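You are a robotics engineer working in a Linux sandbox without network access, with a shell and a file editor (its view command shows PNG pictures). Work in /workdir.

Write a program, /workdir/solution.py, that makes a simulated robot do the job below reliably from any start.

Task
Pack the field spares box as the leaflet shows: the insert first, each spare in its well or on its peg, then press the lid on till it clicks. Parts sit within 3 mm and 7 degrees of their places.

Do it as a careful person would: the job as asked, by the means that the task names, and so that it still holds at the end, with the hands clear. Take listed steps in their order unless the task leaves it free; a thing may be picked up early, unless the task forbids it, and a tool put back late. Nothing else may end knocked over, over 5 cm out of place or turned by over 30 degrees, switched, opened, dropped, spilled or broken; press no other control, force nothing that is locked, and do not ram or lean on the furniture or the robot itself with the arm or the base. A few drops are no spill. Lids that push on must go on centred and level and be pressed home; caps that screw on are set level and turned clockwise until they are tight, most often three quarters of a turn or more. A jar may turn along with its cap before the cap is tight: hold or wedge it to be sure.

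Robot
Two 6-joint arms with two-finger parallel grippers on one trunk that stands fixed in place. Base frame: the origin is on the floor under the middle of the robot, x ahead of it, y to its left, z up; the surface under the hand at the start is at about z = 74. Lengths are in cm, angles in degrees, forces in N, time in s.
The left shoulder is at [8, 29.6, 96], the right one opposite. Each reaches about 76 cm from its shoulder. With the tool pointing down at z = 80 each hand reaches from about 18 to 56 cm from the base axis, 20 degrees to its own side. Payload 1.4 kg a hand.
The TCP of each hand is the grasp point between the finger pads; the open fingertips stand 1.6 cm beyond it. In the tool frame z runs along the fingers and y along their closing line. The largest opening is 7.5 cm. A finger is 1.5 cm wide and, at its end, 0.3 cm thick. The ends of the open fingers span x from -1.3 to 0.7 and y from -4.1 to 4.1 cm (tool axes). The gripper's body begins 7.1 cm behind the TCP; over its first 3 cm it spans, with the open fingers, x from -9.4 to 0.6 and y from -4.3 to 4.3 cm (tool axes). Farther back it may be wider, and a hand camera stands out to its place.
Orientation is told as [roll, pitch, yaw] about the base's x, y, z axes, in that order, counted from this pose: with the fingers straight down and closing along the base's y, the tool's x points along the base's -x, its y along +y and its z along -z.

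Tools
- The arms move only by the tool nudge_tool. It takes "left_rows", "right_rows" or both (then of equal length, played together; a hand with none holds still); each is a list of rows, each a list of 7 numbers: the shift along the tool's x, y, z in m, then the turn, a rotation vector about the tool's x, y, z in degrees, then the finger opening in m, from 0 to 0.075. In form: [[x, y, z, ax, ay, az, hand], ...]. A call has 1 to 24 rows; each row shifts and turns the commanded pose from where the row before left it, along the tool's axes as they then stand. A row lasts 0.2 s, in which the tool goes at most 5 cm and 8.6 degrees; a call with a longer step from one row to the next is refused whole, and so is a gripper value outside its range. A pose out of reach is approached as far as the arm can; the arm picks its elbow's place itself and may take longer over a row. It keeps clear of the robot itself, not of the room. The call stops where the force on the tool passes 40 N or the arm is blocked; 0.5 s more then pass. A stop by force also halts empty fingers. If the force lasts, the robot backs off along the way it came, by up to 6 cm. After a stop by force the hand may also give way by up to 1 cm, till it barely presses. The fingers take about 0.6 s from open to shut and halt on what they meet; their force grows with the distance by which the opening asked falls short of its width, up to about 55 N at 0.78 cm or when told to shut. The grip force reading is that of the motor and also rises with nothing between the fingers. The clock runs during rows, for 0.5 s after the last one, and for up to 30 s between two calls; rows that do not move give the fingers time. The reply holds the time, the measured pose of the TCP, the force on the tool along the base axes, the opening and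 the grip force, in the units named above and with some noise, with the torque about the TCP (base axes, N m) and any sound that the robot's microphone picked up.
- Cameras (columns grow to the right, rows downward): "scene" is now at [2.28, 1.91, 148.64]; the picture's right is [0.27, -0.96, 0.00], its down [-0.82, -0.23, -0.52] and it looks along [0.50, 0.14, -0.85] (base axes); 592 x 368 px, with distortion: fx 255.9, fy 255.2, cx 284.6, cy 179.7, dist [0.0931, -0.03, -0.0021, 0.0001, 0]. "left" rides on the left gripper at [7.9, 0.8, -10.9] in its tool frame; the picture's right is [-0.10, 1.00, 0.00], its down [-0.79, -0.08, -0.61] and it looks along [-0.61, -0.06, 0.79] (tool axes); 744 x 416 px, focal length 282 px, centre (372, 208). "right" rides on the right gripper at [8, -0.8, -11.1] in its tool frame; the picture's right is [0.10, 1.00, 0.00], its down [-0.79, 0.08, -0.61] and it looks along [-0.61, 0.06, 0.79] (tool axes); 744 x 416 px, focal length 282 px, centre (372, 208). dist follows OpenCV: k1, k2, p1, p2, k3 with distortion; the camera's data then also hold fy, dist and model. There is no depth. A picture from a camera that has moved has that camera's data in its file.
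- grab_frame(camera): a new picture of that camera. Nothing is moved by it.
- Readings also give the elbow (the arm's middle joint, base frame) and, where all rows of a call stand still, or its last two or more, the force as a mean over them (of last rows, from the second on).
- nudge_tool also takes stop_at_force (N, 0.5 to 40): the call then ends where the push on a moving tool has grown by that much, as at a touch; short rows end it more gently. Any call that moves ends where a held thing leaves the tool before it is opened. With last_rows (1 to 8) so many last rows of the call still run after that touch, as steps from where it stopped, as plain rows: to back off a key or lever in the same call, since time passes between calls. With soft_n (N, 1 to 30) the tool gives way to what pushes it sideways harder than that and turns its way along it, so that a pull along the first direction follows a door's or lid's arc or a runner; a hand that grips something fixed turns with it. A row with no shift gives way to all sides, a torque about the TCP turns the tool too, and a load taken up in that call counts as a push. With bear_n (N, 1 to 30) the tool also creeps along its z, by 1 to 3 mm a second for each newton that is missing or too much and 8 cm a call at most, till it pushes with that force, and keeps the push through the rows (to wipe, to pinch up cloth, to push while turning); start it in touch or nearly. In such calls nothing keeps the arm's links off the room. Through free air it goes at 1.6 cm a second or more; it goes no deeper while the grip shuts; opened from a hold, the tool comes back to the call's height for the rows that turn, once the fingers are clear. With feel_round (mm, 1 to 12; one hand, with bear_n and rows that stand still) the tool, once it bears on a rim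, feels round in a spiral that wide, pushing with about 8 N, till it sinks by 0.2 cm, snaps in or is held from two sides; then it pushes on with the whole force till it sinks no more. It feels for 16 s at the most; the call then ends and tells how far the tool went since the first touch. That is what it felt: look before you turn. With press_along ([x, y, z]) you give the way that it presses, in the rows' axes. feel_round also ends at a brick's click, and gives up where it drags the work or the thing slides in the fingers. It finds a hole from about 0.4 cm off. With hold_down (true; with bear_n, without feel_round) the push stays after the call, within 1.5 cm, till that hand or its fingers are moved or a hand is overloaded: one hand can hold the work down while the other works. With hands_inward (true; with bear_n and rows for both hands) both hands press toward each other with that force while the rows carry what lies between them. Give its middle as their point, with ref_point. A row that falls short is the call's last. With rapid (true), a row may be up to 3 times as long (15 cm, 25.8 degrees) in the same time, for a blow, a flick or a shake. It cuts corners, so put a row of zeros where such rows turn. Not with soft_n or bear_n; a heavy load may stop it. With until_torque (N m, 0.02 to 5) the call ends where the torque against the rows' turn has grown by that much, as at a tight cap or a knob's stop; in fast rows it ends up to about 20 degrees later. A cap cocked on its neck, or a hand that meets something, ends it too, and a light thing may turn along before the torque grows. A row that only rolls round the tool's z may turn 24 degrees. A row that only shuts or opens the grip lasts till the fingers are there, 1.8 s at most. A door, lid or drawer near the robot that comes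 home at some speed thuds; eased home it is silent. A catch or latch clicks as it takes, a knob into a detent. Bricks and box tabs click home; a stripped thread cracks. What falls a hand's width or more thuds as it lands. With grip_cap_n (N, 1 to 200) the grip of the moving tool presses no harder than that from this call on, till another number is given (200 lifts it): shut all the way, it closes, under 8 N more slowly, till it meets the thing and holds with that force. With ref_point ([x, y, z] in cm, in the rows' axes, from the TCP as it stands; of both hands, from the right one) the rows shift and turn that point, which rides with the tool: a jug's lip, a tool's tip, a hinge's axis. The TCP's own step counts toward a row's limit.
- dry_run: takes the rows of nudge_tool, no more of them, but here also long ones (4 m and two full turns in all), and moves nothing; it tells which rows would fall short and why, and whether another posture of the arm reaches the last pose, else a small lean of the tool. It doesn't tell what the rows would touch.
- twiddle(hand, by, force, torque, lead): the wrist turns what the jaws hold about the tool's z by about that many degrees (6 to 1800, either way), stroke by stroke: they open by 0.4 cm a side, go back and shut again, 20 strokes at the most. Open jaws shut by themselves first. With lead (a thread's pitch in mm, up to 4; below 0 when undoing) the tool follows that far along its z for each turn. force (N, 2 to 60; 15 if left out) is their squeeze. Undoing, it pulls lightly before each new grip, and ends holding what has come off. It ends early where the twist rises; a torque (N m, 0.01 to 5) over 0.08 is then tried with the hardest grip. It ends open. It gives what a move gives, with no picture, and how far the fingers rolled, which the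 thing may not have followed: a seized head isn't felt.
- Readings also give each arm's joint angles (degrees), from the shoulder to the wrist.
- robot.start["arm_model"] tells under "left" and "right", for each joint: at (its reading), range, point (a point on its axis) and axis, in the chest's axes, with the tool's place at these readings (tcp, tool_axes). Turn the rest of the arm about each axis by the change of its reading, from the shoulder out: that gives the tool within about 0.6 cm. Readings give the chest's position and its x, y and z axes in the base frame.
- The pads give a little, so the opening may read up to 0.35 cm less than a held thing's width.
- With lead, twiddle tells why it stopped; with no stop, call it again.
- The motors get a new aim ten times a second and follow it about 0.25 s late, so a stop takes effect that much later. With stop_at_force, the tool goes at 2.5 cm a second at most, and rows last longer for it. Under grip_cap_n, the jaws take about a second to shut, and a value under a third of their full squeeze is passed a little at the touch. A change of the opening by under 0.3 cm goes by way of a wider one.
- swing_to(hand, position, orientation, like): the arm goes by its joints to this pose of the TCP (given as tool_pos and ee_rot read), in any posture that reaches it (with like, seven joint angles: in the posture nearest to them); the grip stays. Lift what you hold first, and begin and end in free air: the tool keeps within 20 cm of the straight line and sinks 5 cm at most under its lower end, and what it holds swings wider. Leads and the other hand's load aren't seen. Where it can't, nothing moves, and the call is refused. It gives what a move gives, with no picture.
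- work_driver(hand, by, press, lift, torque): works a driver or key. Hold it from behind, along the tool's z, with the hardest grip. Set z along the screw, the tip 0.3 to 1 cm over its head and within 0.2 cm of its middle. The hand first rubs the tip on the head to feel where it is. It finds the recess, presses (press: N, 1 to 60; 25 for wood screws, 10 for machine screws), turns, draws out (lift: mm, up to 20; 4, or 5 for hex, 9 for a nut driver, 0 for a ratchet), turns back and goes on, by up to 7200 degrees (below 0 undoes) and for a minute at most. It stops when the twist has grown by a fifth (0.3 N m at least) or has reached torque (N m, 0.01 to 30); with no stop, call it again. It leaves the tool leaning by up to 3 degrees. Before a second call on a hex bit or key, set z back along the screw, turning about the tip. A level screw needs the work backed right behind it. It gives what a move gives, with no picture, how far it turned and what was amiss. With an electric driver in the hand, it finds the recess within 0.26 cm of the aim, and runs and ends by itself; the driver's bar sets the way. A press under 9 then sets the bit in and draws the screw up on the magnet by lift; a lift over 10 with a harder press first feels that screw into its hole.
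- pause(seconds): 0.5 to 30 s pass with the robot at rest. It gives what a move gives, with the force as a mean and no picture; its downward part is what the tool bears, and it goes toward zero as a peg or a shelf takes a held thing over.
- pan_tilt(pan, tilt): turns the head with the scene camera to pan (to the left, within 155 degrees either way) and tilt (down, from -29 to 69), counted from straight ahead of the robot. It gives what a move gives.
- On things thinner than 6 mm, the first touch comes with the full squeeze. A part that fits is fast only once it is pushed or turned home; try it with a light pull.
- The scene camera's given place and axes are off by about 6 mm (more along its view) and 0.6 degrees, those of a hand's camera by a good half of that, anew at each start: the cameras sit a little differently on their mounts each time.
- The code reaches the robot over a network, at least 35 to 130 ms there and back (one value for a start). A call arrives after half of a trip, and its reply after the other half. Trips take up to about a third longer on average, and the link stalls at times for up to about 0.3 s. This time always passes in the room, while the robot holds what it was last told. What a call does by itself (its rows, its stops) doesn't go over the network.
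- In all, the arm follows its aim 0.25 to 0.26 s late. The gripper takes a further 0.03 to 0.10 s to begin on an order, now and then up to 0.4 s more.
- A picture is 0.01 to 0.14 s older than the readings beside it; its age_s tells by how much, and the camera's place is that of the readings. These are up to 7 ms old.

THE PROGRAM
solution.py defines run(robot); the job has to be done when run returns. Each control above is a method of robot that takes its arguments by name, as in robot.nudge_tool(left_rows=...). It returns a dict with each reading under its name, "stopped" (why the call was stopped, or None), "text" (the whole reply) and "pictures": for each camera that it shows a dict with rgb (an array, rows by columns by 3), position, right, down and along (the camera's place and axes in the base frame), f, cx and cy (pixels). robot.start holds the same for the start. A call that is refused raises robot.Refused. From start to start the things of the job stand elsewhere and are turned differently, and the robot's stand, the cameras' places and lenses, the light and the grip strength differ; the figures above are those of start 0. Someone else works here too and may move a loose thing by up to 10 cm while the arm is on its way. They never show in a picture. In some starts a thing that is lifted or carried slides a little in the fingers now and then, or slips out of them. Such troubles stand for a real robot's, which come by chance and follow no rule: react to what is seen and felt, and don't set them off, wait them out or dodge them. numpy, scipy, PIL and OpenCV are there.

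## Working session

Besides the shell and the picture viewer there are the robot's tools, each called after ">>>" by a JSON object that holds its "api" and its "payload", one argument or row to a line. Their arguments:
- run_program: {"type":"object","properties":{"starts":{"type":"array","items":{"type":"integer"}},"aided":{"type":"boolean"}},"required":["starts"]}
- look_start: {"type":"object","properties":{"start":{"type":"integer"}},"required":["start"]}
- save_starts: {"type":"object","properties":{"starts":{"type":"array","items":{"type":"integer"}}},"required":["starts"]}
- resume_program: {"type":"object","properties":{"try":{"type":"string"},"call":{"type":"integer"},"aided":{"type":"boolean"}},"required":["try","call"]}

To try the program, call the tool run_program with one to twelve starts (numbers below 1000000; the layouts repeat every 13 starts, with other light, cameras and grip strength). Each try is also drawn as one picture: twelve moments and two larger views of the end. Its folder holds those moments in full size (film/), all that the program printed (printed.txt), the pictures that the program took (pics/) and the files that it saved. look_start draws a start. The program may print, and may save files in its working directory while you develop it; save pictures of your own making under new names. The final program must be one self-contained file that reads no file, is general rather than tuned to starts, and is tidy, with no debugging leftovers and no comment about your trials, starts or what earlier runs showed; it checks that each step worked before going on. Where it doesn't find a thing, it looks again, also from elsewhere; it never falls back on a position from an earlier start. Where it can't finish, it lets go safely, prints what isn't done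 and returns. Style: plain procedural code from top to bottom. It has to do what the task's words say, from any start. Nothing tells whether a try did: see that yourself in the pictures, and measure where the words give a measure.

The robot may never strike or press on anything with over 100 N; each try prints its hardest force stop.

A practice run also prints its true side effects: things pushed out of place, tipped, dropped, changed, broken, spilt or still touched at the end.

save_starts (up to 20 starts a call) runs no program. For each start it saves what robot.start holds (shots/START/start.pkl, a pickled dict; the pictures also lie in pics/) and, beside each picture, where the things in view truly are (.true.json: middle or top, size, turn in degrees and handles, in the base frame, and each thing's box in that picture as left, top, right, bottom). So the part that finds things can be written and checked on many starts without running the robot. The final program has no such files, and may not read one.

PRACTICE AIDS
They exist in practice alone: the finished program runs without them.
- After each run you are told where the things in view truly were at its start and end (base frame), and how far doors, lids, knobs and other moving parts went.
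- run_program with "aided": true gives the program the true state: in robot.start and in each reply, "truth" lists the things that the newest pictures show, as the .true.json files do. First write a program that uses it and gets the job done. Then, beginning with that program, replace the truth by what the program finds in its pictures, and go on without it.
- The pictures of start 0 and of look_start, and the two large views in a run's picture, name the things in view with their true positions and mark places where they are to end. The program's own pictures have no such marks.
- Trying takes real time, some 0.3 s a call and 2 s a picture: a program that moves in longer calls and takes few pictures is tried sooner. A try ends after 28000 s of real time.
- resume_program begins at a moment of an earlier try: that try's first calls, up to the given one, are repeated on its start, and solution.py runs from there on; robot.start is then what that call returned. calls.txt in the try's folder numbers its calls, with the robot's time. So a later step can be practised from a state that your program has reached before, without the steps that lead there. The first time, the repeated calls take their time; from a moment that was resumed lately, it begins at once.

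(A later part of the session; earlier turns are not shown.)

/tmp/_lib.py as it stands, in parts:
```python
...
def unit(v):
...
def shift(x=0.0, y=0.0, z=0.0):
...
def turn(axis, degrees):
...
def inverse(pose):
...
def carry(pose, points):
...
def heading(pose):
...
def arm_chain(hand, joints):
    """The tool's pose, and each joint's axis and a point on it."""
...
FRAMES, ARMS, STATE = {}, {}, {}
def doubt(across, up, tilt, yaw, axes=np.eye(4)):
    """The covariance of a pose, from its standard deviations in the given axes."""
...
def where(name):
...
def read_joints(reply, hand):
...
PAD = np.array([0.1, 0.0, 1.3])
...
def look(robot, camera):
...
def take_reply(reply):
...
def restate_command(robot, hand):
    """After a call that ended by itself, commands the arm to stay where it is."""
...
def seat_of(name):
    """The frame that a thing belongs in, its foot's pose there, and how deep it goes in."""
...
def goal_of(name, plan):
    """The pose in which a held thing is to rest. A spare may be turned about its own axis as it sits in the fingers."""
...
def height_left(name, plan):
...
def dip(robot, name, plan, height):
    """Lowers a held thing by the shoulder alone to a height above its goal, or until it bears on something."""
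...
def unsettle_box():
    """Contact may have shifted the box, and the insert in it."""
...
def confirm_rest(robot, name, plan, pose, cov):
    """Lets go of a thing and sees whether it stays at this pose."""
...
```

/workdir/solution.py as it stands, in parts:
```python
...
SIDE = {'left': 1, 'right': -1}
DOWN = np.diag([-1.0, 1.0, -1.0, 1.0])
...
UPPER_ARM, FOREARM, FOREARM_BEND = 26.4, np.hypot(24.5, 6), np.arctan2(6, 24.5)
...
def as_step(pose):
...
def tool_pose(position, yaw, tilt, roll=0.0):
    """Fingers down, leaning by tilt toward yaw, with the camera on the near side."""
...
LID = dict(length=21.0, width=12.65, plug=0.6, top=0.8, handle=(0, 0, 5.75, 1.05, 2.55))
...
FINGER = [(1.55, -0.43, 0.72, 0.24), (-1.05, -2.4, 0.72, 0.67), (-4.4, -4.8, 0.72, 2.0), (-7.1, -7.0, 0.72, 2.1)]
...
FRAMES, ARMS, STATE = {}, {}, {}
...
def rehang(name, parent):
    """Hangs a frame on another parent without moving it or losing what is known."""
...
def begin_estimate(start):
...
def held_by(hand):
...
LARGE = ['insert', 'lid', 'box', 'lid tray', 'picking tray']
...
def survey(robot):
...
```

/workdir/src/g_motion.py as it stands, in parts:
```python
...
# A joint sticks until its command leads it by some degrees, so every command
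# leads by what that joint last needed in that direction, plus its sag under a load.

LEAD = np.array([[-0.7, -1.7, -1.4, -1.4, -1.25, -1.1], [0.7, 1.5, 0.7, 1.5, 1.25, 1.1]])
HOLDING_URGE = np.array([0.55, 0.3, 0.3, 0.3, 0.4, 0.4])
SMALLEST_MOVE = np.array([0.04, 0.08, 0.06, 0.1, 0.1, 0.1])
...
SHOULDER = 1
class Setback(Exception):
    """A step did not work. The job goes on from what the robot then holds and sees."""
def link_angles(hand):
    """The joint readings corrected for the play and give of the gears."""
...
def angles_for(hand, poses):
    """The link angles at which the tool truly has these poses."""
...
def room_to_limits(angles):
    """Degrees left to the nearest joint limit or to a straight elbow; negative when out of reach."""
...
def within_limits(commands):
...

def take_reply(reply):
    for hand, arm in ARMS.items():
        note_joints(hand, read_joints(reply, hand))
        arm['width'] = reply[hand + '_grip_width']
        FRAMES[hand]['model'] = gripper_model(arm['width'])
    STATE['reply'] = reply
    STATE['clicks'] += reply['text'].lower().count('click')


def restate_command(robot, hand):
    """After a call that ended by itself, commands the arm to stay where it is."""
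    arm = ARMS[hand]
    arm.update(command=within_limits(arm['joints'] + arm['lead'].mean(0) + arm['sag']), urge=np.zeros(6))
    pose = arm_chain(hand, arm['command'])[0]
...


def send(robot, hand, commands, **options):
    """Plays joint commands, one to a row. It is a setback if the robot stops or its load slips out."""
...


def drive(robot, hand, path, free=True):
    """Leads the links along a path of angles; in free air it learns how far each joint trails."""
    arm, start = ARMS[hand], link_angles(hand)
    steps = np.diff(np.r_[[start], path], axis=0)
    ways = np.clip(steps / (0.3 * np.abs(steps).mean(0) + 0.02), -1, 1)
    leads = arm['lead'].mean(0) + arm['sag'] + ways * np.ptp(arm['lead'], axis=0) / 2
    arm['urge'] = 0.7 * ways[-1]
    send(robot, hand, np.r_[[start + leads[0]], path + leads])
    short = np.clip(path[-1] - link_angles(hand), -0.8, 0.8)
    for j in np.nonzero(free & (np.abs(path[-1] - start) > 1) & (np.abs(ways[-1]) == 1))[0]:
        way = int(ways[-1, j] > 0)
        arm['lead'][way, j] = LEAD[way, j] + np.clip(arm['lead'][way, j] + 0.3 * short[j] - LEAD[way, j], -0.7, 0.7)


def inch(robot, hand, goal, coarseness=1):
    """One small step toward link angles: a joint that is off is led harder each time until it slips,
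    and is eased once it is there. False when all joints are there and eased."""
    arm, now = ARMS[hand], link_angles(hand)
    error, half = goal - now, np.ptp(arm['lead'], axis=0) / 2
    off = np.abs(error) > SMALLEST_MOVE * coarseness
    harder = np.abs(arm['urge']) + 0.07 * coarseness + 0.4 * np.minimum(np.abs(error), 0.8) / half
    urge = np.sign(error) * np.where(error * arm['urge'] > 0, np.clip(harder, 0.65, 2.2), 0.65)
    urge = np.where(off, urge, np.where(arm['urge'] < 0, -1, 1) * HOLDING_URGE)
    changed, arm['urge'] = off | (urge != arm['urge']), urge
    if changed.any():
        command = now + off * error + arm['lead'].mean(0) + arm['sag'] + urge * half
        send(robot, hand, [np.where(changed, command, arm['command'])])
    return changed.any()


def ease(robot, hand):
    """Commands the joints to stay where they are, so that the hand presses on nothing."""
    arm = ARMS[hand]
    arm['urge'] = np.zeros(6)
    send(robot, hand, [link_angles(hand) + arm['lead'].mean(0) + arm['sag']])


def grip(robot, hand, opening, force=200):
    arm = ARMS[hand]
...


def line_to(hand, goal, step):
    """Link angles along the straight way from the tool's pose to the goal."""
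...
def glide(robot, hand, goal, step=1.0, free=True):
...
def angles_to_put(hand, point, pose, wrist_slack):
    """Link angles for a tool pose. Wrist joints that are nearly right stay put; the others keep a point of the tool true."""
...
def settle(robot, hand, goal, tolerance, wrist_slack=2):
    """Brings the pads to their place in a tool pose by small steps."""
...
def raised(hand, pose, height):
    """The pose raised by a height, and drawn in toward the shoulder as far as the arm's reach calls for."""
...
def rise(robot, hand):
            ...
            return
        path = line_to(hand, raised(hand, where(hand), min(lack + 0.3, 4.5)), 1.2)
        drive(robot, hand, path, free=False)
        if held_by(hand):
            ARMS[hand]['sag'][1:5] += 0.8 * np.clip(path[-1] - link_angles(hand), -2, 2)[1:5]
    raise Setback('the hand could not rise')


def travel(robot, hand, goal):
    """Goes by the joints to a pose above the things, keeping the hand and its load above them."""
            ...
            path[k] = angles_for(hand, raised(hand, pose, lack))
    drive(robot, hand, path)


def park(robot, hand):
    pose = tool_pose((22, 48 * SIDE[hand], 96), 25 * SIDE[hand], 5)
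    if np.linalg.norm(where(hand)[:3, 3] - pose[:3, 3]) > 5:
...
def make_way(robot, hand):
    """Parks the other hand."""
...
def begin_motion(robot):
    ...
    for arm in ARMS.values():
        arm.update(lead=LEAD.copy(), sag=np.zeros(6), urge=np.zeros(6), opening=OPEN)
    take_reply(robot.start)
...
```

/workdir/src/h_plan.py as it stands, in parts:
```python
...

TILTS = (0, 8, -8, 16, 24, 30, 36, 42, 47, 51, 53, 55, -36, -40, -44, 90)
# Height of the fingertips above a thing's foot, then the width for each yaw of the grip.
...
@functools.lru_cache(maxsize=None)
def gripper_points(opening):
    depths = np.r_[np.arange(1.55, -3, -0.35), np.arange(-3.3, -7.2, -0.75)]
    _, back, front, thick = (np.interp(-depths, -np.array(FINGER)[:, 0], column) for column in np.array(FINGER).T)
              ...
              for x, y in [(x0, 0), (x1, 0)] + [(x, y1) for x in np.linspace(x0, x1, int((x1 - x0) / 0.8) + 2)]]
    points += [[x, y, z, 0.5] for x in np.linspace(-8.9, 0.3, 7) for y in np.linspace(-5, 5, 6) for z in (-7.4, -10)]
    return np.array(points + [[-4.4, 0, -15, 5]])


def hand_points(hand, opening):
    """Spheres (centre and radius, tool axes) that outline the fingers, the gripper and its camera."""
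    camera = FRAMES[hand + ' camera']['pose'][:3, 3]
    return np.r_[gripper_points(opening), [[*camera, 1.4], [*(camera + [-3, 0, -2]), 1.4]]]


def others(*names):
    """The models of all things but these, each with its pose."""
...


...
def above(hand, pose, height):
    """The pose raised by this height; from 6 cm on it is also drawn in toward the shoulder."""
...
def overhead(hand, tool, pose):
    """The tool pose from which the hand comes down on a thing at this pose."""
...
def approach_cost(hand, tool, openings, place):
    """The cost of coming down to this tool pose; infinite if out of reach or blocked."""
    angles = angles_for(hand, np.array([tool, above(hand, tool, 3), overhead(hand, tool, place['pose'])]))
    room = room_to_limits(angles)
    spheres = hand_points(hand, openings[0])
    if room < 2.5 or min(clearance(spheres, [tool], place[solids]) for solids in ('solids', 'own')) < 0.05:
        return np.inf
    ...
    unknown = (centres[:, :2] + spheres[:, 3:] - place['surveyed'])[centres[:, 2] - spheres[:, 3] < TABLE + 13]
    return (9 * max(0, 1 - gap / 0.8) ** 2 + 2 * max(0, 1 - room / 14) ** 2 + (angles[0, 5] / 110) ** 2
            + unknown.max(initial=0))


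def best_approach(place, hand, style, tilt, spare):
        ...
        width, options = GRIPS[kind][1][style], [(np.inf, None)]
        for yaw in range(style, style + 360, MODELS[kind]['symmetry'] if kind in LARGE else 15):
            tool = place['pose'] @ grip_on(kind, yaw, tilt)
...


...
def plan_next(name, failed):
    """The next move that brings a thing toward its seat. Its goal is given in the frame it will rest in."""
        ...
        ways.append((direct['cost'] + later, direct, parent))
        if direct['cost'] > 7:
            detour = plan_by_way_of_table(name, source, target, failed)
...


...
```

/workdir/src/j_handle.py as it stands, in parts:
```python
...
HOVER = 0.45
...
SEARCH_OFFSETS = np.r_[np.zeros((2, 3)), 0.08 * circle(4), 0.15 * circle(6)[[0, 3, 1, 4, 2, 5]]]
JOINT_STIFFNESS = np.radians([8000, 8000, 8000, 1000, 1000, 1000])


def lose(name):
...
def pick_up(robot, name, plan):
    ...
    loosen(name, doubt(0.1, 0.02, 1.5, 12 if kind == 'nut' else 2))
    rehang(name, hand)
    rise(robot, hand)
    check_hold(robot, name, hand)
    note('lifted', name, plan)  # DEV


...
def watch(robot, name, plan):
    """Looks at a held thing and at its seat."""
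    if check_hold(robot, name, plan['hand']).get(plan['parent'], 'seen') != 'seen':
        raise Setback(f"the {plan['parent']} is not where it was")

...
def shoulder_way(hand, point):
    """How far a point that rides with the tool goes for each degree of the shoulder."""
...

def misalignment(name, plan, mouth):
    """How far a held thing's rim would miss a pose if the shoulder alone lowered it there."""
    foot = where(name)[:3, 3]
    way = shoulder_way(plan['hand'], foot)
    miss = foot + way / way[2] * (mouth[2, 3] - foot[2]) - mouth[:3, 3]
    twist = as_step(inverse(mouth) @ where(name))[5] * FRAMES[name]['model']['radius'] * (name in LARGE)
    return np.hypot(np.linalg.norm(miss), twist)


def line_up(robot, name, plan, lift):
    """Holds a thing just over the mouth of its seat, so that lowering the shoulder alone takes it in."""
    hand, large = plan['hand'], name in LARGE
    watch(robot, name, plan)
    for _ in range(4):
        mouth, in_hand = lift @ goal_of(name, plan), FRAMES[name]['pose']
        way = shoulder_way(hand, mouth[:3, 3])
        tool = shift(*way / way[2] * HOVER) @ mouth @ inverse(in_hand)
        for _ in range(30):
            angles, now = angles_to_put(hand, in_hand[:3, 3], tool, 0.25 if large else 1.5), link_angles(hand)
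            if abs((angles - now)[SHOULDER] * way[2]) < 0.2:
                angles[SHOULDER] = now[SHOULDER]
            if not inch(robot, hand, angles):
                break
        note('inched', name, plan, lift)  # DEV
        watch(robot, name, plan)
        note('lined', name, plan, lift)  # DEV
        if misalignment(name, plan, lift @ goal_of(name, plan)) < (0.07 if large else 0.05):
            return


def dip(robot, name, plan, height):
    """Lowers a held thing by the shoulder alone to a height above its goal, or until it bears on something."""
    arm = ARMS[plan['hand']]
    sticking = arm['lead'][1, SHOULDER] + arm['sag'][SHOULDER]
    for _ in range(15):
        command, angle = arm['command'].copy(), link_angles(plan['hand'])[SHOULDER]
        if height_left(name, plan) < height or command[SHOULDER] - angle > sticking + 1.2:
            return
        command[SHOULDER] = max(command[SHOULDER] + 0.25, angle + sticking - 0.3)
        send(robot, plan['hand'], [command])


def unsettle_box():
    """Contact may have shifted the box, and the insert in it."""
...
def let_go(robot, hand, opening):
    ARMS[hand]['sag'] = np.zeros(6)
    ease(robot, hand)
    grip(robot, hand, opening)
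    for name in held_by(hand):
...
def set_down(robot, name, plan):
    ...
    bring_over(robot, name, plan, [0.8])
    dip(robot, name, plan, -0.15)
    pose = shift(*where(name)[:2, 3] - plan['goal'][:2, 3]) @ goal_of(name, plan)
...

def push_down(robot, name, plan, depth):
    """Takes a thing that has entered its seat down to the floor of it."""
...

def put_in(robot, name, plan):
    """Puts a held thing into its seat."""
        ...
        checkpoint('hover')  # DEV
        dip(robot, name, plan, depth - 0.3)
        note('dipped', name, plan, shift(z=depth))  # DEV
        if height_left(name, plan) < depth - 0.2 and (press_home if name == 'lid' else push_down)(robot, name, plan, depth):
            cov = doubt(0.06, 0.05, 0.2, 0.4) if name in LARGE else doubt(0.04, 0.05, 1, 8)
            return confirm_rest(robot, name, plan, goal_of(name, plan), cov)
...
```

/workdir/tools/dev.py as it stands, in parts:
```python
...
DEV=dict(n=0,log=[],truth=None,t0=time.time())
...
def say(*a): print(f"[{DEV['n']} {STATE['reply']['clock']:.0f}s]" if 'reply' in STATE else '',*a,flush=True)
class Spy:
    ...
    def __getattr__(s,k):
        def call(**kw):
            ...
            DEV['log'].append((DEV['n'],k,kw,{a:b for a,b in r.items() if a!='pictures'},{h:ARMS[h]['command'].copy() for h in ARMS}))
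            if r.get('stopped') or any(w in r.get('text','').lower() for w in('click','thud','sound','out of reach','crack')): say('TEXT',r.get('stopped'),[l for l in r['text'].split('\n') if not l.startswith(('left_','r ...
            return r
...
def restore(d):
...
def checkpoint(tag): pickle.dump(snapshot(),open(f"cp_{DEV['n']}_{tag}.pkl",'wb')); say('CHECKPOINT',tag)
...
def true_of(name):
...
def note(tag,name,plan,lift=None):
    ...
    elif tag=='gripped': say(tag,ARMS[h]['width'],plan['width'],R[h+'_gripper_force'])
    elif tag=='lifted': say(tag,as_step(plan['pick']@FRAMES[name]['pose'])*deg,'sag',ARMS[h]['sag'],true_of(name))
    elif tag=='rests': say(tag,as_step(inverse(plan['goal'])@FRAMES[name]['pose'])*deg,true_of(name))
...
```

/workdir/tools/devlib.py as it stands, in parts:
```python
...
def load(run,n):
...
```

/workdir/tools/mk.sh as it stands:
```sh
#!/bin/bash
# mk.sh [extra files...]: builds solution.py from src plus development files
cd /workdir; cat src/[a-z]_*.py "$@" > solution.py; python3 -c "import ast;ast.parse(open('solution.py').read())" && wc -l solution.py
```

View /tmp/p.png

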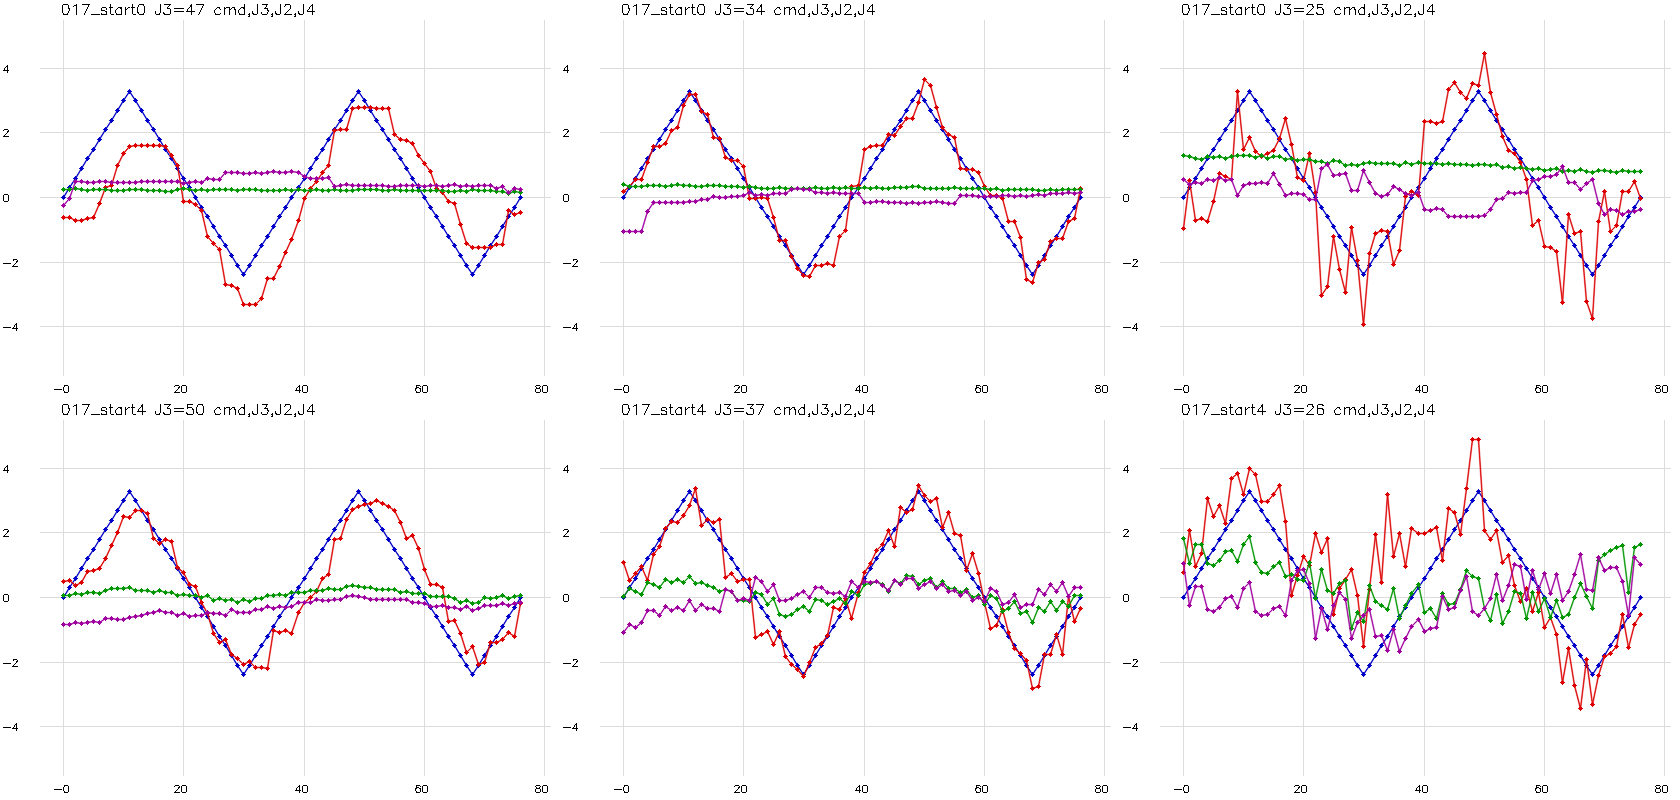

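```bash
cd /workdir && ls runs/016_start0/*.pkl && sed -n 100,106p runs/016_start0/calls.txt | cut -c1-120 && cat > ex13.py <<'E'
def tr(robot,name):
    look(robot,'left'); say(true_of(name),[ (t['centre'],t['foot_top_z'],t['tilt']) for t in DEV['truth'] if 'spares box' in t['name']])
def main(robot):
    restore(pickle.load(open('/workdir/runs/016_start0/cp_102_hover.pkl','rb'))); name,hand='lid','left'
    rel=inverse(where('box'))@where('lid'); yaw=round(heading(rel)/180)*180
    plan=dict(hand=hand,parent='box',goal=seat_of('lid')[1]@turn('z',yaw),width=5.75)
    dip(robot,name,plan,.3); note('dipped',name,plan,shift(z=.6)); tr(robot,name)
    T=where(hand); out=unit(T[:2,3]-[6,30]); way=unit(np.r_[-out*.5,-1])@T[:3,:3]
    for n in (8,14,18,22,26,30,30):
        r=robot.nudge_tool(left_rows=[[0]*7]*12,bear_n=n,press_along=way.tolist()); take_reply(r)
        say(n,r['stopped'],'F',r['left_wrist_force'],'h',height_left(name,plan),[l for l in r['text'].split('\n') if not l.startswith(('left_','right_','chest','head','clock','left joints','right joints'))])
        r=robot.grab_frame(camera='left'); say([ (t['centre'],t['foot_top_z'],t['tilt']) for t in r['truth'] if 'spares box' in t['name']])
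        if STATE['clicks']: break
    restate_command(robot,hand); say('F',STATE['reply']['left_wrist_force']); unsettle_box(); tr(robot,name); say(height_left(name,plan))
    confirm_rest(robot,name,plan,goal_of(name,plan),doubt(.06,.2,.5,.4)); tr(robot,name)
E
tools/mk.sh tools/dev.py ex13.py
```

```text
runs/016_start0/calls.pkl
runs/016_start0/cp_102_hover.pkl
runs/016_start0/cp_16_surveyed.pkl
runs/016_start0/cp_36_held.pkl
100 136.3 s nudge_tool
101 137.1 s nudge_tool
102 137.2 s grab_frame
103 138.4 s nudge_tool
104 139.2 s nudge_tool
105 140.0 s nudge_tool
106 140.8 s nudge_tool
1841 solution.py
```

>>> {"api": "resume_program", "payload": {
  "try": "016_start0",
  "call": 102,
  "aided": true
}}

```text
start 0: the program ran to its end; ended at 176 s after 34 calls; force stops 0; side effects: none; picture: runs/018_start0/film.png
truly, at the start (base frame, cm): field spares box middle [53.0, 17.5, 76.9], turned 85.0 degrees; moulded insert middle [50.7, 45.7, 76.4], turned -88.0 degrees; starter cord reel middle [67.6, 21.1, 75.5], turned 146.0 degrees; fuel filter middle [38.3, 19.8, 75.8], turned -47.0 degrees; fuel filter middle [51.6, -12.8, 76.2], turned -25.0 degrees; mixing oil shot middle [57.6, -5.8, 76.4], turned -89.0 degrees; gear grease pot middle [69.7, -3.6, 75.6], turned -95.0 degrees; fuel primer middle [42.4, -17.7, 75.5], turned 64.0 degrees; rim sprocket middle [40.5, -9.6, 74.6], turned 123.0 degrees; long cover nut middle [39.8, 10.8, 74.8], turned 114.0 degrees; long cover nut middle [42.6, -22.0, 74.8], turned -168.0 degrees; spares box lid middle [64.5, 46.0, 75.7], turned -88.0 degrees; lid tray middle [57.6, 45.9, 74.6], turned -88.0 degrees; picking tray middle [54.5, -7.5, 74.6], turned -90.0 degrees
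truly, at the end (base frame, cm): field spares box middle [64.5, 15.6, 76.9], turned 85.0 degrees; moulded insert middle [50.7, 45.7, 76.4], turned -88.0 degrees; fuel filter middle [38.3, 19.8, 75.8], turned -47.0 degrees; fuel filter middle [51.6, -12.8, 76.2], turned -25.0 degrees; mixing oil shot middle [57.6, -5.8, 76.4], turned -89.0 degrees; gear grease pot middle [69.7, -3.6, 75.6], turned -95.0 degrees; fuel primer middle [42.4, -17.7, 75.5], turned 64.0 degrees; rim sprocket middle [40.5, -9.6, 74.6], turned 123.0 degrees; long cover nut middle [39.8, 10.8, 74.8], turned 114.0 degrees; long cover nut middle [42.6, -22.0, 74.8], turned -168.0 degrees; spares box lid middle [64.5, 15.6, 80.6], turned -95.0 degrees; field spares leaflet middle [85.0, 17.9, 87.3], turned -90.0 degrees; picking tray middle [54.5, -7.5, 74.6], turned -90.0 degrees; lid tray middle [57.6, 45.9, 74.6], turned -88.0 degrees
 miss 1.58 [-0.98 -1.23 -2.91  0.2   0.76 -0.2 ] lag [ 0.25  2.9  -0.29  0.23  0.36  0.26] F [-3.7, 1.6, 5.3] 
[114 146s] look left lid:69/1 pot:88/13 oil:69/1
[114 146s] true [53.1, 17.6] z79.3 yaw-95.0 tilt0 | est [52.24 17.92 79.49] yaw85.0 tilt0.7 [([53.1, 17.6, 76.9], [74.0, 79.8], 0), ([53.1, 17.6, 80.7], [79.3, 82.0], 0)]
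[115 150s] 8 None F [-2.0, 1.6, 10.8] h 0.25912416512561265 []
[116 150s] [([53.1, 17.6, 76.9], [74.0, 79.8], 0), ([53.2, 17.5, 80.7], [79.3, 82.0], 0)]
[117 153s] 14 None F [-2.4, 0.2, 14.8] h 0.16986775281597488 []
[118 153s] [([53.5, 17.5, 76.9], [74.0, 79.8], 0), ([53.6, 17.5, 80.7], [79.3, 82.0], 0)]
[119 156s] 18 None F [-3.1, 0.4, 18.0] h -0.046682309253682774 ['heard: snap']
[120 156s] [([54.6, 17.4, 76.9], [74.0, 79.8], 0), ([54.6, 17.4, 80.6], [79.2, 81.9], 0)]
[121 159s] 22 None F [-5.7, 0.7, 20.0] h -0.18713566675471327 []
[122 159s] [([56.2, 17.3, 76.9], [74.0, 79.8], 0), ([56.2, 17.3, 80.6], [79.2, 81.9], 0)]
[123 162s] 26 None F [-6.0, 0.9, 23.2] h -0.5791779828948194 []
[124 162s] [([58.3, 17.0, 76.9], [74.0, 79.8], 0), ([58.3, 17.0, 80.6], [79.2, 81.9], 0)]
[125 162s] TEXT stopped in row 12 (left hand): the arm was blocked; the commanded pose is now the measured one ['stops so far: 1', 'stopped in row 12 (left hand): the arm was blocked; the commanded pose is now the measured one']
[125 166s] 30 stopped in row 12 (left hand): the arm was blocked; the commanded pose is now the measured one F [0.0, -1.1, 1.5] h 0.5379765773306247 ['stops so far: 1', 'stopped in row 12 (left hand): the arm was blocked; the commanded pose is now the measured one']
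[126 166s] [([60.3, 16.6, 76.9], [74.0, 79.8], 0), ([60.3, 16.6, 80.6], [79.2, 81.9], 0)]
[127 169s] 30 None F [-6.8, 0.6, 13.6] h 0.5748400594005005 ['stops so far: 1']
[128 169s] [([64.4, 15.6, 76.9], [74.0, 79.8], 0), ([64.4, 15.6, 80.6], [79.2, 81.9], 0)]
[129 170s] F [-2.4, 0.6, 3.1]
[130 170s] look left box?!:86/13 lid:60/8
[130 170s] true [64.4, 15.6] z79.2 yaw-95.0 tilt0 | est [64.52 15.81 79.91] yaw83.4 tilt36.4 [([64.4, 15.6, 76.9], [74.0, 79.8], 0), ([64.4, 15.6, 80.6], [79.2, 81.9], 0)]
[130 170s] 0.751044992382603
[135 176s] look left lef:70/5
[135 176s] rests [ 0.  0. -0.  0.  0.  0.] true [64.5, 15.6] z79.2 yaw-95.0 tilt0 | est [52.29 17.97 79.16] yaw85.0 tilt0.2
[136 176s] look left lef:80/4
[136 176s] true [64.5, 15.6] z79.2 yaw-95.0 tilt0 | est [52.29 17.97 79.16] yaw85.0 tilt0.2 [([64.5, 15.6, 76.9], [74.0, 79.8], 0), ([64.5, 15.6, 80.6], [79.2, 81.9], 0)]
```

```bash
cd /workdir && export OMP_NUM_THREADS=1 && cat > /tmp/t4.py <<'E'
exec(open('/workdir/tools/lib.py').read())
K=np.radians([8000, 8000, 8000, 1000, 1000, 1000])
for run in ('011_start4','011_start12','016_start0'):
    L=pickle.load(open(f'runs/{run}/calls.pkl','rb')); last={}; G={}; grp=0; prev=None
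    for n,k,kw,r,cmd in L:
        if 'left_tool_pos' not in r: continue
        h='left'; q=read_joints(r,h); w=r[h+'_grip_width']; key='empty' if r[h+'_gripper_force']<20 else f'held {round(w,0)} {int(r[h+"_gripper_force"]>45)}'
        if h in last and k=='nudge_tool' and h+'_rows' in kw and not r['stopped']:
            T,ax,pt=arm_chain(h,q); give=np.einsum('ij,ij->i',ax,np.cross(carry(T,PAD)-pt,[0,0,-1]))/K
            for j in (1,2,3):
                d=q[j]-last[h][j]
                if abs(d)>.6 and abs((cmd[h]-q)[j])<4: G.setdefault((key,j,int(d>0)),[]).append(((cmd[h]-q)[j],give[j]))
        last[h]=q
    for key in sorted({k[0] for k in G}):
        print(run,key,[f"J{j+1}{'-+'[w]} {np.median(np.array(G[key,j,w])[:,0]):.2f}({len(G[key,j,w])},g{np.median(np.array(G[key,j,w])[:,1]):.2f})" for j in (1,2,3) for w in (0,1) if (key,j,w) in G])
E
python /tmp/t4.py
```

```text
011_start4 empty ['J2- -1.35(15,g0.26)', 'J2+ 1.67(26,g0.30)', 'J3- -1.86(29,g0.17)', 'J3+ 0.13(13,g0.17)', 'J4- -0.98(22,g-0.02)', 'J4+ 2.20(17,g-0.01)']
011_start4 held 1.0 0 ['J2- -1.70(3,g0.29)', 'J2+ 1.48(4,g0.28)', 'J3- -1.85(4,g0.15)', 'J3+ 0.09(1,g0.19)', 'J4- -1.30(3,g0.15)', 'J4+ 2.41(2,g-0.38)']
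011_start4 held 1.0 1 ['J2- -2.23(2,g0.24)', 'J2+ 1.31(4,g0.24)', 'J3- -2.58(2,g0.17)', 'J3+ 0.57(2,g0.15)', 'J4- -1.24(3,g-0.05)', 'J4+ 2.87(1,g0.03)']
011_start4 held 2.0 0 ['J2- -1.74(15,g0.19)', 'J2+ 1.49(17,g0.18)', 'J3- -1.64(19,g0.11)', 'J3+ 0.21(10,g0.12)', 'J4- -1.12(9,g-0.21)', 'J4+ 2.10(12,g-0.23)']
011_start4 held 4.0 0 ['J2- -1.51(6,g0.38)', 'J2+ 1.35(8,g0.24)', 'J3- -2.30(7,g0.23)', 'J3+ 0.10(6,g0.16)', 'J4- -1.54(5,g0.39)', 'J4+ 2.63(5,g0.48)']
011_start12 empty ['J2- -1.06(3,g0.26)', 'J2+ 1.48(7,g0.33)', 'J3- -1.45(6,g0.16)', 'J3+ 0.69(5,g0.16)', 'J4- -1.37(6,g-0.11)', 'J4+ 1.19(3,g-0.14)']
011_start12 held 3.0 1 ['J2- -0.49(22,g0.34)', 'J2+ -1.36(30,g0.34)', 'J3- 0.92(44,g0.16)', 'J3+ -0.10(33,g0.16)', 'J4- 0.28(21,g-0.15)', 'J4+ -0.97(30,g-0.16)']
016_start0 empty ['J2- -1.42(2,g0.18)', 'J2+ 1.39(4,g0.42)', 'J3- -0.28(6,g0.25)', 'J3+ 0.95(4,g0.21)', 'J4- -1.34(6,g0.35)']
016_start0 held 6.0 1 ['J2- -2.71(3,g0.34)', 'J2+ 1.10(3,g0.34)', 'J3- -1.87(4,g0.24)', 'J3+ 0.73(4,g0.23)', 'J4- -1.91(5,g0.55)', 'J4+ 2.15(3,g0.57)']
```

```bash
cd /workdir && python3 - <<'E'
p='src/g_motion.py'; s=open(p).read()
def rep(a,b,cnt=1):
    global s
    assert a in s,a
    s=s.replace(a,b) if cnt==0 else s.replace(a,b,cnt)
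def between(a,b,new):
    global s
    i=s.index(a); j=s.index(b,i); s=s[:i]+new+s[j:]
rep("# leads by what that joint last needed in that direction, plus its sag under a load.","# leads by what that joint last needed in that direction, plus its give under a load.")
rep("HOLDING_URGE =","STIFFNESS = np.radians([8000, 8000, 8000, 1000, 1000, 1000])\nJITTER_SHARE = np.array([0, 0.5, 1, 0.5, 0, 0])\nHOLDING_URGE =")
rep("STATE['clicks'] += reply['text'].lower().count('click')","STATE['clicks'] += sum(sound in reply['text'].lower() for sound in ('click', 'snap'))")
between("def restate_command","def send",'''def friction_band(hand, angles):
    """The middle and half the width of the range of leads within which the joints stick at these angles.
    The jitter of the motors' aim narrows it as the elbow straightens."""
    arm = ARMS[hand]
    tool, axes, points = arm_chain(hand, angles)
    give = np.einsum('ij,ij->i', axes, np.cross(carry(tool, PAD) - points, [0, 0, -arm['load']])) / STIFFNESS
    jitter = 0.3 / np.sin(max(np.radians(angles[2]) - FOREARM_BEND, 0.1) / 2) - 0.45
    return arm['lead'].mean(0) - give, np.maximum(np.ptp(arm['lead'], axis=0) / 2 - jitter * JITTER_SHARE, 0.2)


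def learn_leads(hand, ways):
    """Joints that have just slipped, each in this way (1, -1, or 0 if not), trail by the lead that they need."""
    arm, now = ARMS[hand], link_angles(hand)
    middle, half = friction_band(hand, now)
    surplus = np.clip(arm['command'] - now - middle - ways * half, -0.8, 0.8) * (half > 0.4)
    arm['lead'] = np.clip(arm['lead'] + surplus * np.abs(ways) * (0.2 + 0.1 * np.outer([-1, 1], ways)), LEAD - 1.2, LEAD + 1.2)


def restate_command(robot, hand, command=None):
    """Sets the command outright, as rows add up their errors and a stop leaves it unknown. By default the arm stays put."""
    arm = ARMS[hand]
    if command is None:
        command, arm['urge'] = link_angles(hand) + friction_band(hand, arm['joints'])[0], np.zeros(6)
    arm['command'] = within_limits(command)
    pose = arm_chain(hand, arm['command'])[0]
    take_reply(robot.swing_to(hand=hand, position=pose[:3, 3].tolist(), like=list(STATE['reply'][hand + '_joint angles']),
                              orientation=Rotation.from_matrix((pose @ DOWN)[:3, :3]).as_euler('xyz', True).tolist()))


''')
rep('''        take_reply(reply)
        if reply['stopped'] or 'out of reach' in reply['text']:
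            restate_command(robot, hand)
            raise Setback(reply['stopped'] or 'a pose was out of reach')
        if held_by(hand) and arm['opening'] == 0 and arm['width'] < 0.4:
            restate_command(robot, hand)
            raise Setback('it slipped out of the fingers')
''','''        trouble = reply['stopped'] or ('out of reach' in reply['text'] and 'a pose was out of reach')
        if trouble:
            arm.update(command=read_joints(reply, hand), load=max(arm['load'], 0))
        take_reply(reply)
        if trouble or (held_by(hand) and arm['opening'] == 0 and arm['width'] < 0.4):
            restate_command(robot, hand)
            raise Setback(trouble or 'it slipped out of the fingers')
''')
between("def drive(","def grip(",'''def drive(robot, hand, path, free=True):
    """Leads the links along a path of angles; in free air it learns how far each joint trails."""
    arm, start = ARMS[hand], link_angles(hand)
    steps = np.diff(np.r_[[start], path], axis=0)
    ways = np.clip(steps / (0.3 * np.abs(steps).mean(0) + 0.02), -1, 1)
    middles, halves = np.transpose([friction_band(hand, angles) for angles in path], (1, 0, 2))
    leads = middles + ways * halves
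    arm['urge'] = 0.7 * ways[-1]
    send(robot, hand, np.r_[[start + leads[0]], path + leads])
    if free:
        learn_leads(hand, np.trunc(ways[-1]) * ((link_angles(hand) - start) * ways[-1] > 1))


def inch(robot, hand, goal, coarseness=1):
    """One small step toward link angles: a joint that is off is led harder each time until it slips,
    and is eased once it is there."""
    arm, now = ARMS[hand], link_angles(hand)
    error, (middle, half) = goal - now, friction_band(hand, now)
    off = np.abs(error) > SMALLEST_MOVE * coarseness
    harder = np.abs(arm['urge']) + 0.07 * coarseness + 0.4 * np.minimum(np.abs(error), 0.8) / half
    urge = np.sign(error) * np.where(error * arm['urge'] > 0, np.clip(harder, 0.65, 1 + 1.3 / half), 0.65)
    urge = np.where(off, urge, np.where(arm['urge'] < 0, -1, 1) * HOLDING_URGE)
    changed, arm['urge'] = off | (urge != arm['urge']), urge
    send(robot, hand, [np.where(changed, now + off * error + middle + urge * half, arm['command'])])
    learn_leads(hand, np.sign(error) * (off & ((link_angles(hand) - now) * np.sign(error) > 0.2)))


def bear(robot, hand, load):
    """Commands the joints to stay where they are under a load (N, downward). A load below zero presses down."""
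    arm, now = ARMS[hand], link_angles(hand)
    arm.update(load=load, urge=np.zeros(6))
    send(robot, hand, np.linspace(arm['command'], now + friction_band(hand, now)[0], 4)[1:])


''')
rep('''        path = line_to(hand, raised(hand, where(hand), min(lack + 0.3, 4.5)), 1.2)
        drive(robot, hand, path, free=False)
        if held_by(hand):
            ARMS[hand]['sag'][1:5] += 0.8 * np.clip(path[-1] - link_angles(hand), -2, 2)[1:5]
''','''        glide(robot, hand, raised(hand, where(hand), min(lack + 0.3, 4.5)), 1.2)
''')
rep('''    drive(robot, hand, path)


def park''','''    drive(robot, hand, path)
    restate_command(robot, hand, ARMS[hand]['command'])


def park''')
rep("sag=np.zeros(6), urge","load=0, urge")
open(p,'w').write(s)

p='src/h_plan.py'; s=open(p).read()
rep("51, 53, 55, -36","51, 53, 55, 58, -36")
between("    points += [[x, y, z, 0.5]","def others(",'''    points += [[x, y * half, z, 0.5] for x in np.linspace(-8.9, 0.2, 7) for y in np.linspace(-1, 1, 6)
               for z, half in ((-7.6, 3.9), (-9.6, 3.9), (-11.5, 5))]
    camera = [[x, 0.8 * SIDE[hand], z, radius] for x, z, radius in ((8, -11, 1.4), (9, -12.2, 1.2), (5, -13, 1.4))]
    return np.array(points + camera + [[-4.4, 0, -15, 5]])


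''')
rep('''def gripper_points(opening):
''','''def hand_points(hand, opening):
    """Spheres (centre and radius, tool axes) that outline the fingers, the gripper and its camera."""
''')
rep('''    return (9 * max(0, 1 - gap / 0.8) ** 2 + 2 * max(0, 1 - room / 14) ** 2 + (angles[0, 5] / 110) ** 2
            + unknown.max(initial=0))''','''    straightness = max(0, (64 / (angles[0, 2] - np.degrees(FOREARM_BEND))) ** 2 - 1)
    return (9 * max(0, 1 - gap / 0.8) ** 2 + 2 * max(0, 1 - room / 14) ** 2 + (angles[0, 5] / 110) ** 2
            + straightness + unknown.max(initial=0))''')
rep("MODELS[kind]['symmetry'] if kind in LARGE else 15):","MODELS[kind]['symmetry'] if kind in LARGE else 5 if 50 < tilt < 60 else 15):")
rep('''    angles = angles_for(hand, np.array([tool, above(hand, tool, 3), overhead(hand, tool, place['pose'])]))
    room = room_to_limits(angles)
    spheres = hand_points(hand, openings[0])
    if room < 2.5 or min(''','''    angles = angles_for(hand, np.array([tool, above(hand, tool, 3), overhead(hand, tool, place['pose'])]))
    room, spheres = room_to_limits(angles), hand_points(hand, openings[0])
    if room < 2.5 or min(''')
rep("if direct['cost'] > 7:","if direct['cost'] > 8:")
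open(p,'w').write(s)

p='src/j_handle.py'; s=open(p).read()
rep("JOINT_STIFFNESS = np.radians([8000, 8000, 8000, 1000, 1000, 1000])\n","WEIGHTS = {'insert': 1.7, 'lid': 1.0}\n")
rep("    rehang(name, hand)\n","    rehang(name, hand)\n    ARMS[hand]['load'] = WEIGHTS.get(name, 0.2)\n")
rep(".get(plan['parent'], 'seen') != 'seen':",".get(plan['parent']) == 'missing':")
between("def misalignment(","def unsettle_box",'''def misalignment(name, plan, mouth):
    """How far a held thing's rim would miss a pose if the shoulder alone lowered it there."""
    foot = where(name)[:3, 3]
    way = shoulder_way(plan['hand'], foot)
    miss = foot + way / way[2] * (mouth[2, 3] - foot[2]) - mouth[:3, 3]
    turned = as_step(inverse(mouth) @ where(name))[3:] * FRAMES[name]['model']['radius']
    return np.linalg.norm(np.r_[miss, turned * ([0.3, 0.3, 0.7] if name in LARGE else [0.25, 0.25, 0])])


def line_up(robot, name, plan, lift):
    """Holds a thing just over the mouth of its seat, so that lowering the shoulder alone takes it in."""
    hand, large = plan['hand'], name in LARGE
    tolerance, wrist_slack = (0.06, 0.25) if large else (0.04, 1.2)
    watch(robot, name, plan)
    for _ in range(4):
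        mouth, in_hand = lift @ goal_of(name, plan), FRAMES[name]['pose']
        way = shoulder_way(hand, mouth[:3, 3])
        tool = shift(*way / way[2] * HOVER) @ mouth @ inverse(in_hand)
        for step in range(25):
            angles, now = angles_to_put(hand, in_hand[:3, 3], tool, wrist_slack), link_angles(hand)
            if abs((angles - now)[SHOULDER] * way[2]) < 0.25:
                angles[SHOULDER] = now[SHOULDER]
                if misalignment(name, plan, mouth) < tolerance + 0.001 * step:
                    break
            inch(robot, hand, angles)
        inch(robot, hand, link_angles(hand))
        note('inched', name, plan, lift)  # DEV
        watch(robot, name, plan)
        note('lined', name, plan, lift)  # DEV
        if misalignment(name, plan, lift @ goal_of(name, plan)) < tolerance + 0.025:
            return


def dip(robot, hand, level):
    """Lowers the pads to a level by the shoulder alone, or until the hand bears lightly on something."""
    arm = ARMS[hand]
    sticking = sum(friction_band(hand, arm['joints']))[SHOULDER]
    for _ in range(20):
        command, angle = arm['command'].copy(), link_angles(hand)[SHOULDER]
        if carry(where(hand), PAD)[2] < level or command[SHOULDER] - angle > sticking + 1.2:
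            return
        command[SHOULDER] = max(command[SHOULDER] + 0.3, angle + sticking - 0.2)
        send(robot, hand, [command])


def lower(robot, name, plan, height):
    """Dips a held thing to a height above its goal."""
    dip(robot, plan['hand'], carry(where(plan['hand']), PAD)[2] + height - height_left(name, plan))


''')
rep('''    ARMS[hand]['sag'] = np.zeros(6)
    ease(robot, hand)
''','''    bear(robot, hand, 0)
''')
rep("dip(robot, name, plan, -0.15)","lower(robot, name, plan, -0.15)")
between("def push_down(","def put_in(",'''def push_down(robot, name, plan):
    """Takes a thing that has entered its seat down to the floor of it."""
    hand = plan['hand']
    glide(robot, hand, shift(z=-height_left(name, plan) - 0.1) @ where(hand), 0.5, free=False)
    lower(robot, name, plan, 0)
    unsettle_box()
    watch(robot, name, plan)
    note('pushed', name, plan)  # DEV
    return height_left(name, plan) < 0.35


''')
rep('''        dip(robot, name, plan, depth - 0.3)
''','''        lower(robot, name, plan, depth - (0.5 if name == 'lid' else 0.3))
''')
rep("(press_home if name == 'lid' else push_down)(robot, name, plan, depth):","(name == 'lid' or push_down(robot, name, plan)):")
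rep("cov = doubt(0.06, 0.05, 0.2, 0.4) if name in LARGE","cov = doubt(0.06, 0.1, 0.4, 0.4) if name in LARGE")
s+='''

def pressing_pose(hand):
    """The most upright tool pose with the fingertips on the middle of the lid's handle, and its cost."""
    spot = carry(where('lid'), np.array([0, 0, LID['handle'][4]]))
    azimuth = np.degrees(np.arctan2(spot[1] - 30 * SIDE[hand], spot[0] - 6))
    for tilt in range(10, 55, 3):
        pose = tool_pose(spot, azimuth, tilt) @ shift(-0.6, 0, -FINGER[0][0])
        if angles_for(hand, pose)[2] > 60:
            break
    return tilt, pose


def press_lid(robot):
    """Presses on the middle of the lid, straight down and harder and harder, until it clicks."""
    hand = min(SIDE, key=lambda hand: pressing_pose(hand)[0])
    make_way(robot, hand)
    ARMS[hand]['opening'] = 0.3
    travel(robot, hand, above(hand, pressing_pose(hand)[1], 4))
    for height in (1.5, 0.5):
        if look(robot, hand)['status'].get('lid') == 'missing':
            raise Setback('the box is not where it was')
        goal = above(hand, pressing_pose(hand)[1], height)
        glide(robot, hand, goal)
        settle(robot, hand, goal, 0.2)
    dip(robot, hand, carry(goal, PAD)[2] - 1.2)
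    clicks = STATE['clicks']
    for force in range(6, 40, 3):
        home = STATE['clicks'] > clicks
        bear(robot, hand, -force)
        say('press', force, STATE['reply'][hand + '_wrist_force'], where(hand)[:3, 3] - goal[:3, 3], ARMS[hand]['command'] - link_angles(hand))  # DEV
        if home:
            break
    STATE['lid home'] = STATE['clicks'] > clicks
    bear(robot, hand, 0)
    glide(robot, hand, above(hand, where(hand), 4))
    unsettle_box()
    if look(robot, hand)['status'].get('lid') == 'missing' or not STATE['lid home']:
        raise Setback('it did not click')
'''
open(p,'w').write(s)
E
cat > ex11.py <<'E'
def main(robot):
    begin_estimate(robot.start); begin_motion(robot); survey(robot); checkpoint('surveyed')
    for name in ['lid']:
        plan=plan_next(name,[]); note('plan',name,plan); pick_up(robot,name,plan); checkpoint('held'); put_in(robot,name,plan); checkpoint('done')
    press_lid(robot); say(true_of('lid'),true_of('box'))
E
sed -i "s/'sag',ARMS\[h\]\['sag'\],//; s/('click','thud'/('click','heard','thud'/" tools/dev.py; tools/mk.sh tools/dev.py ex11.py; grep -n "sag\|gripper_points\|ease(" solution.py
```

```text
1874 solution.py
```

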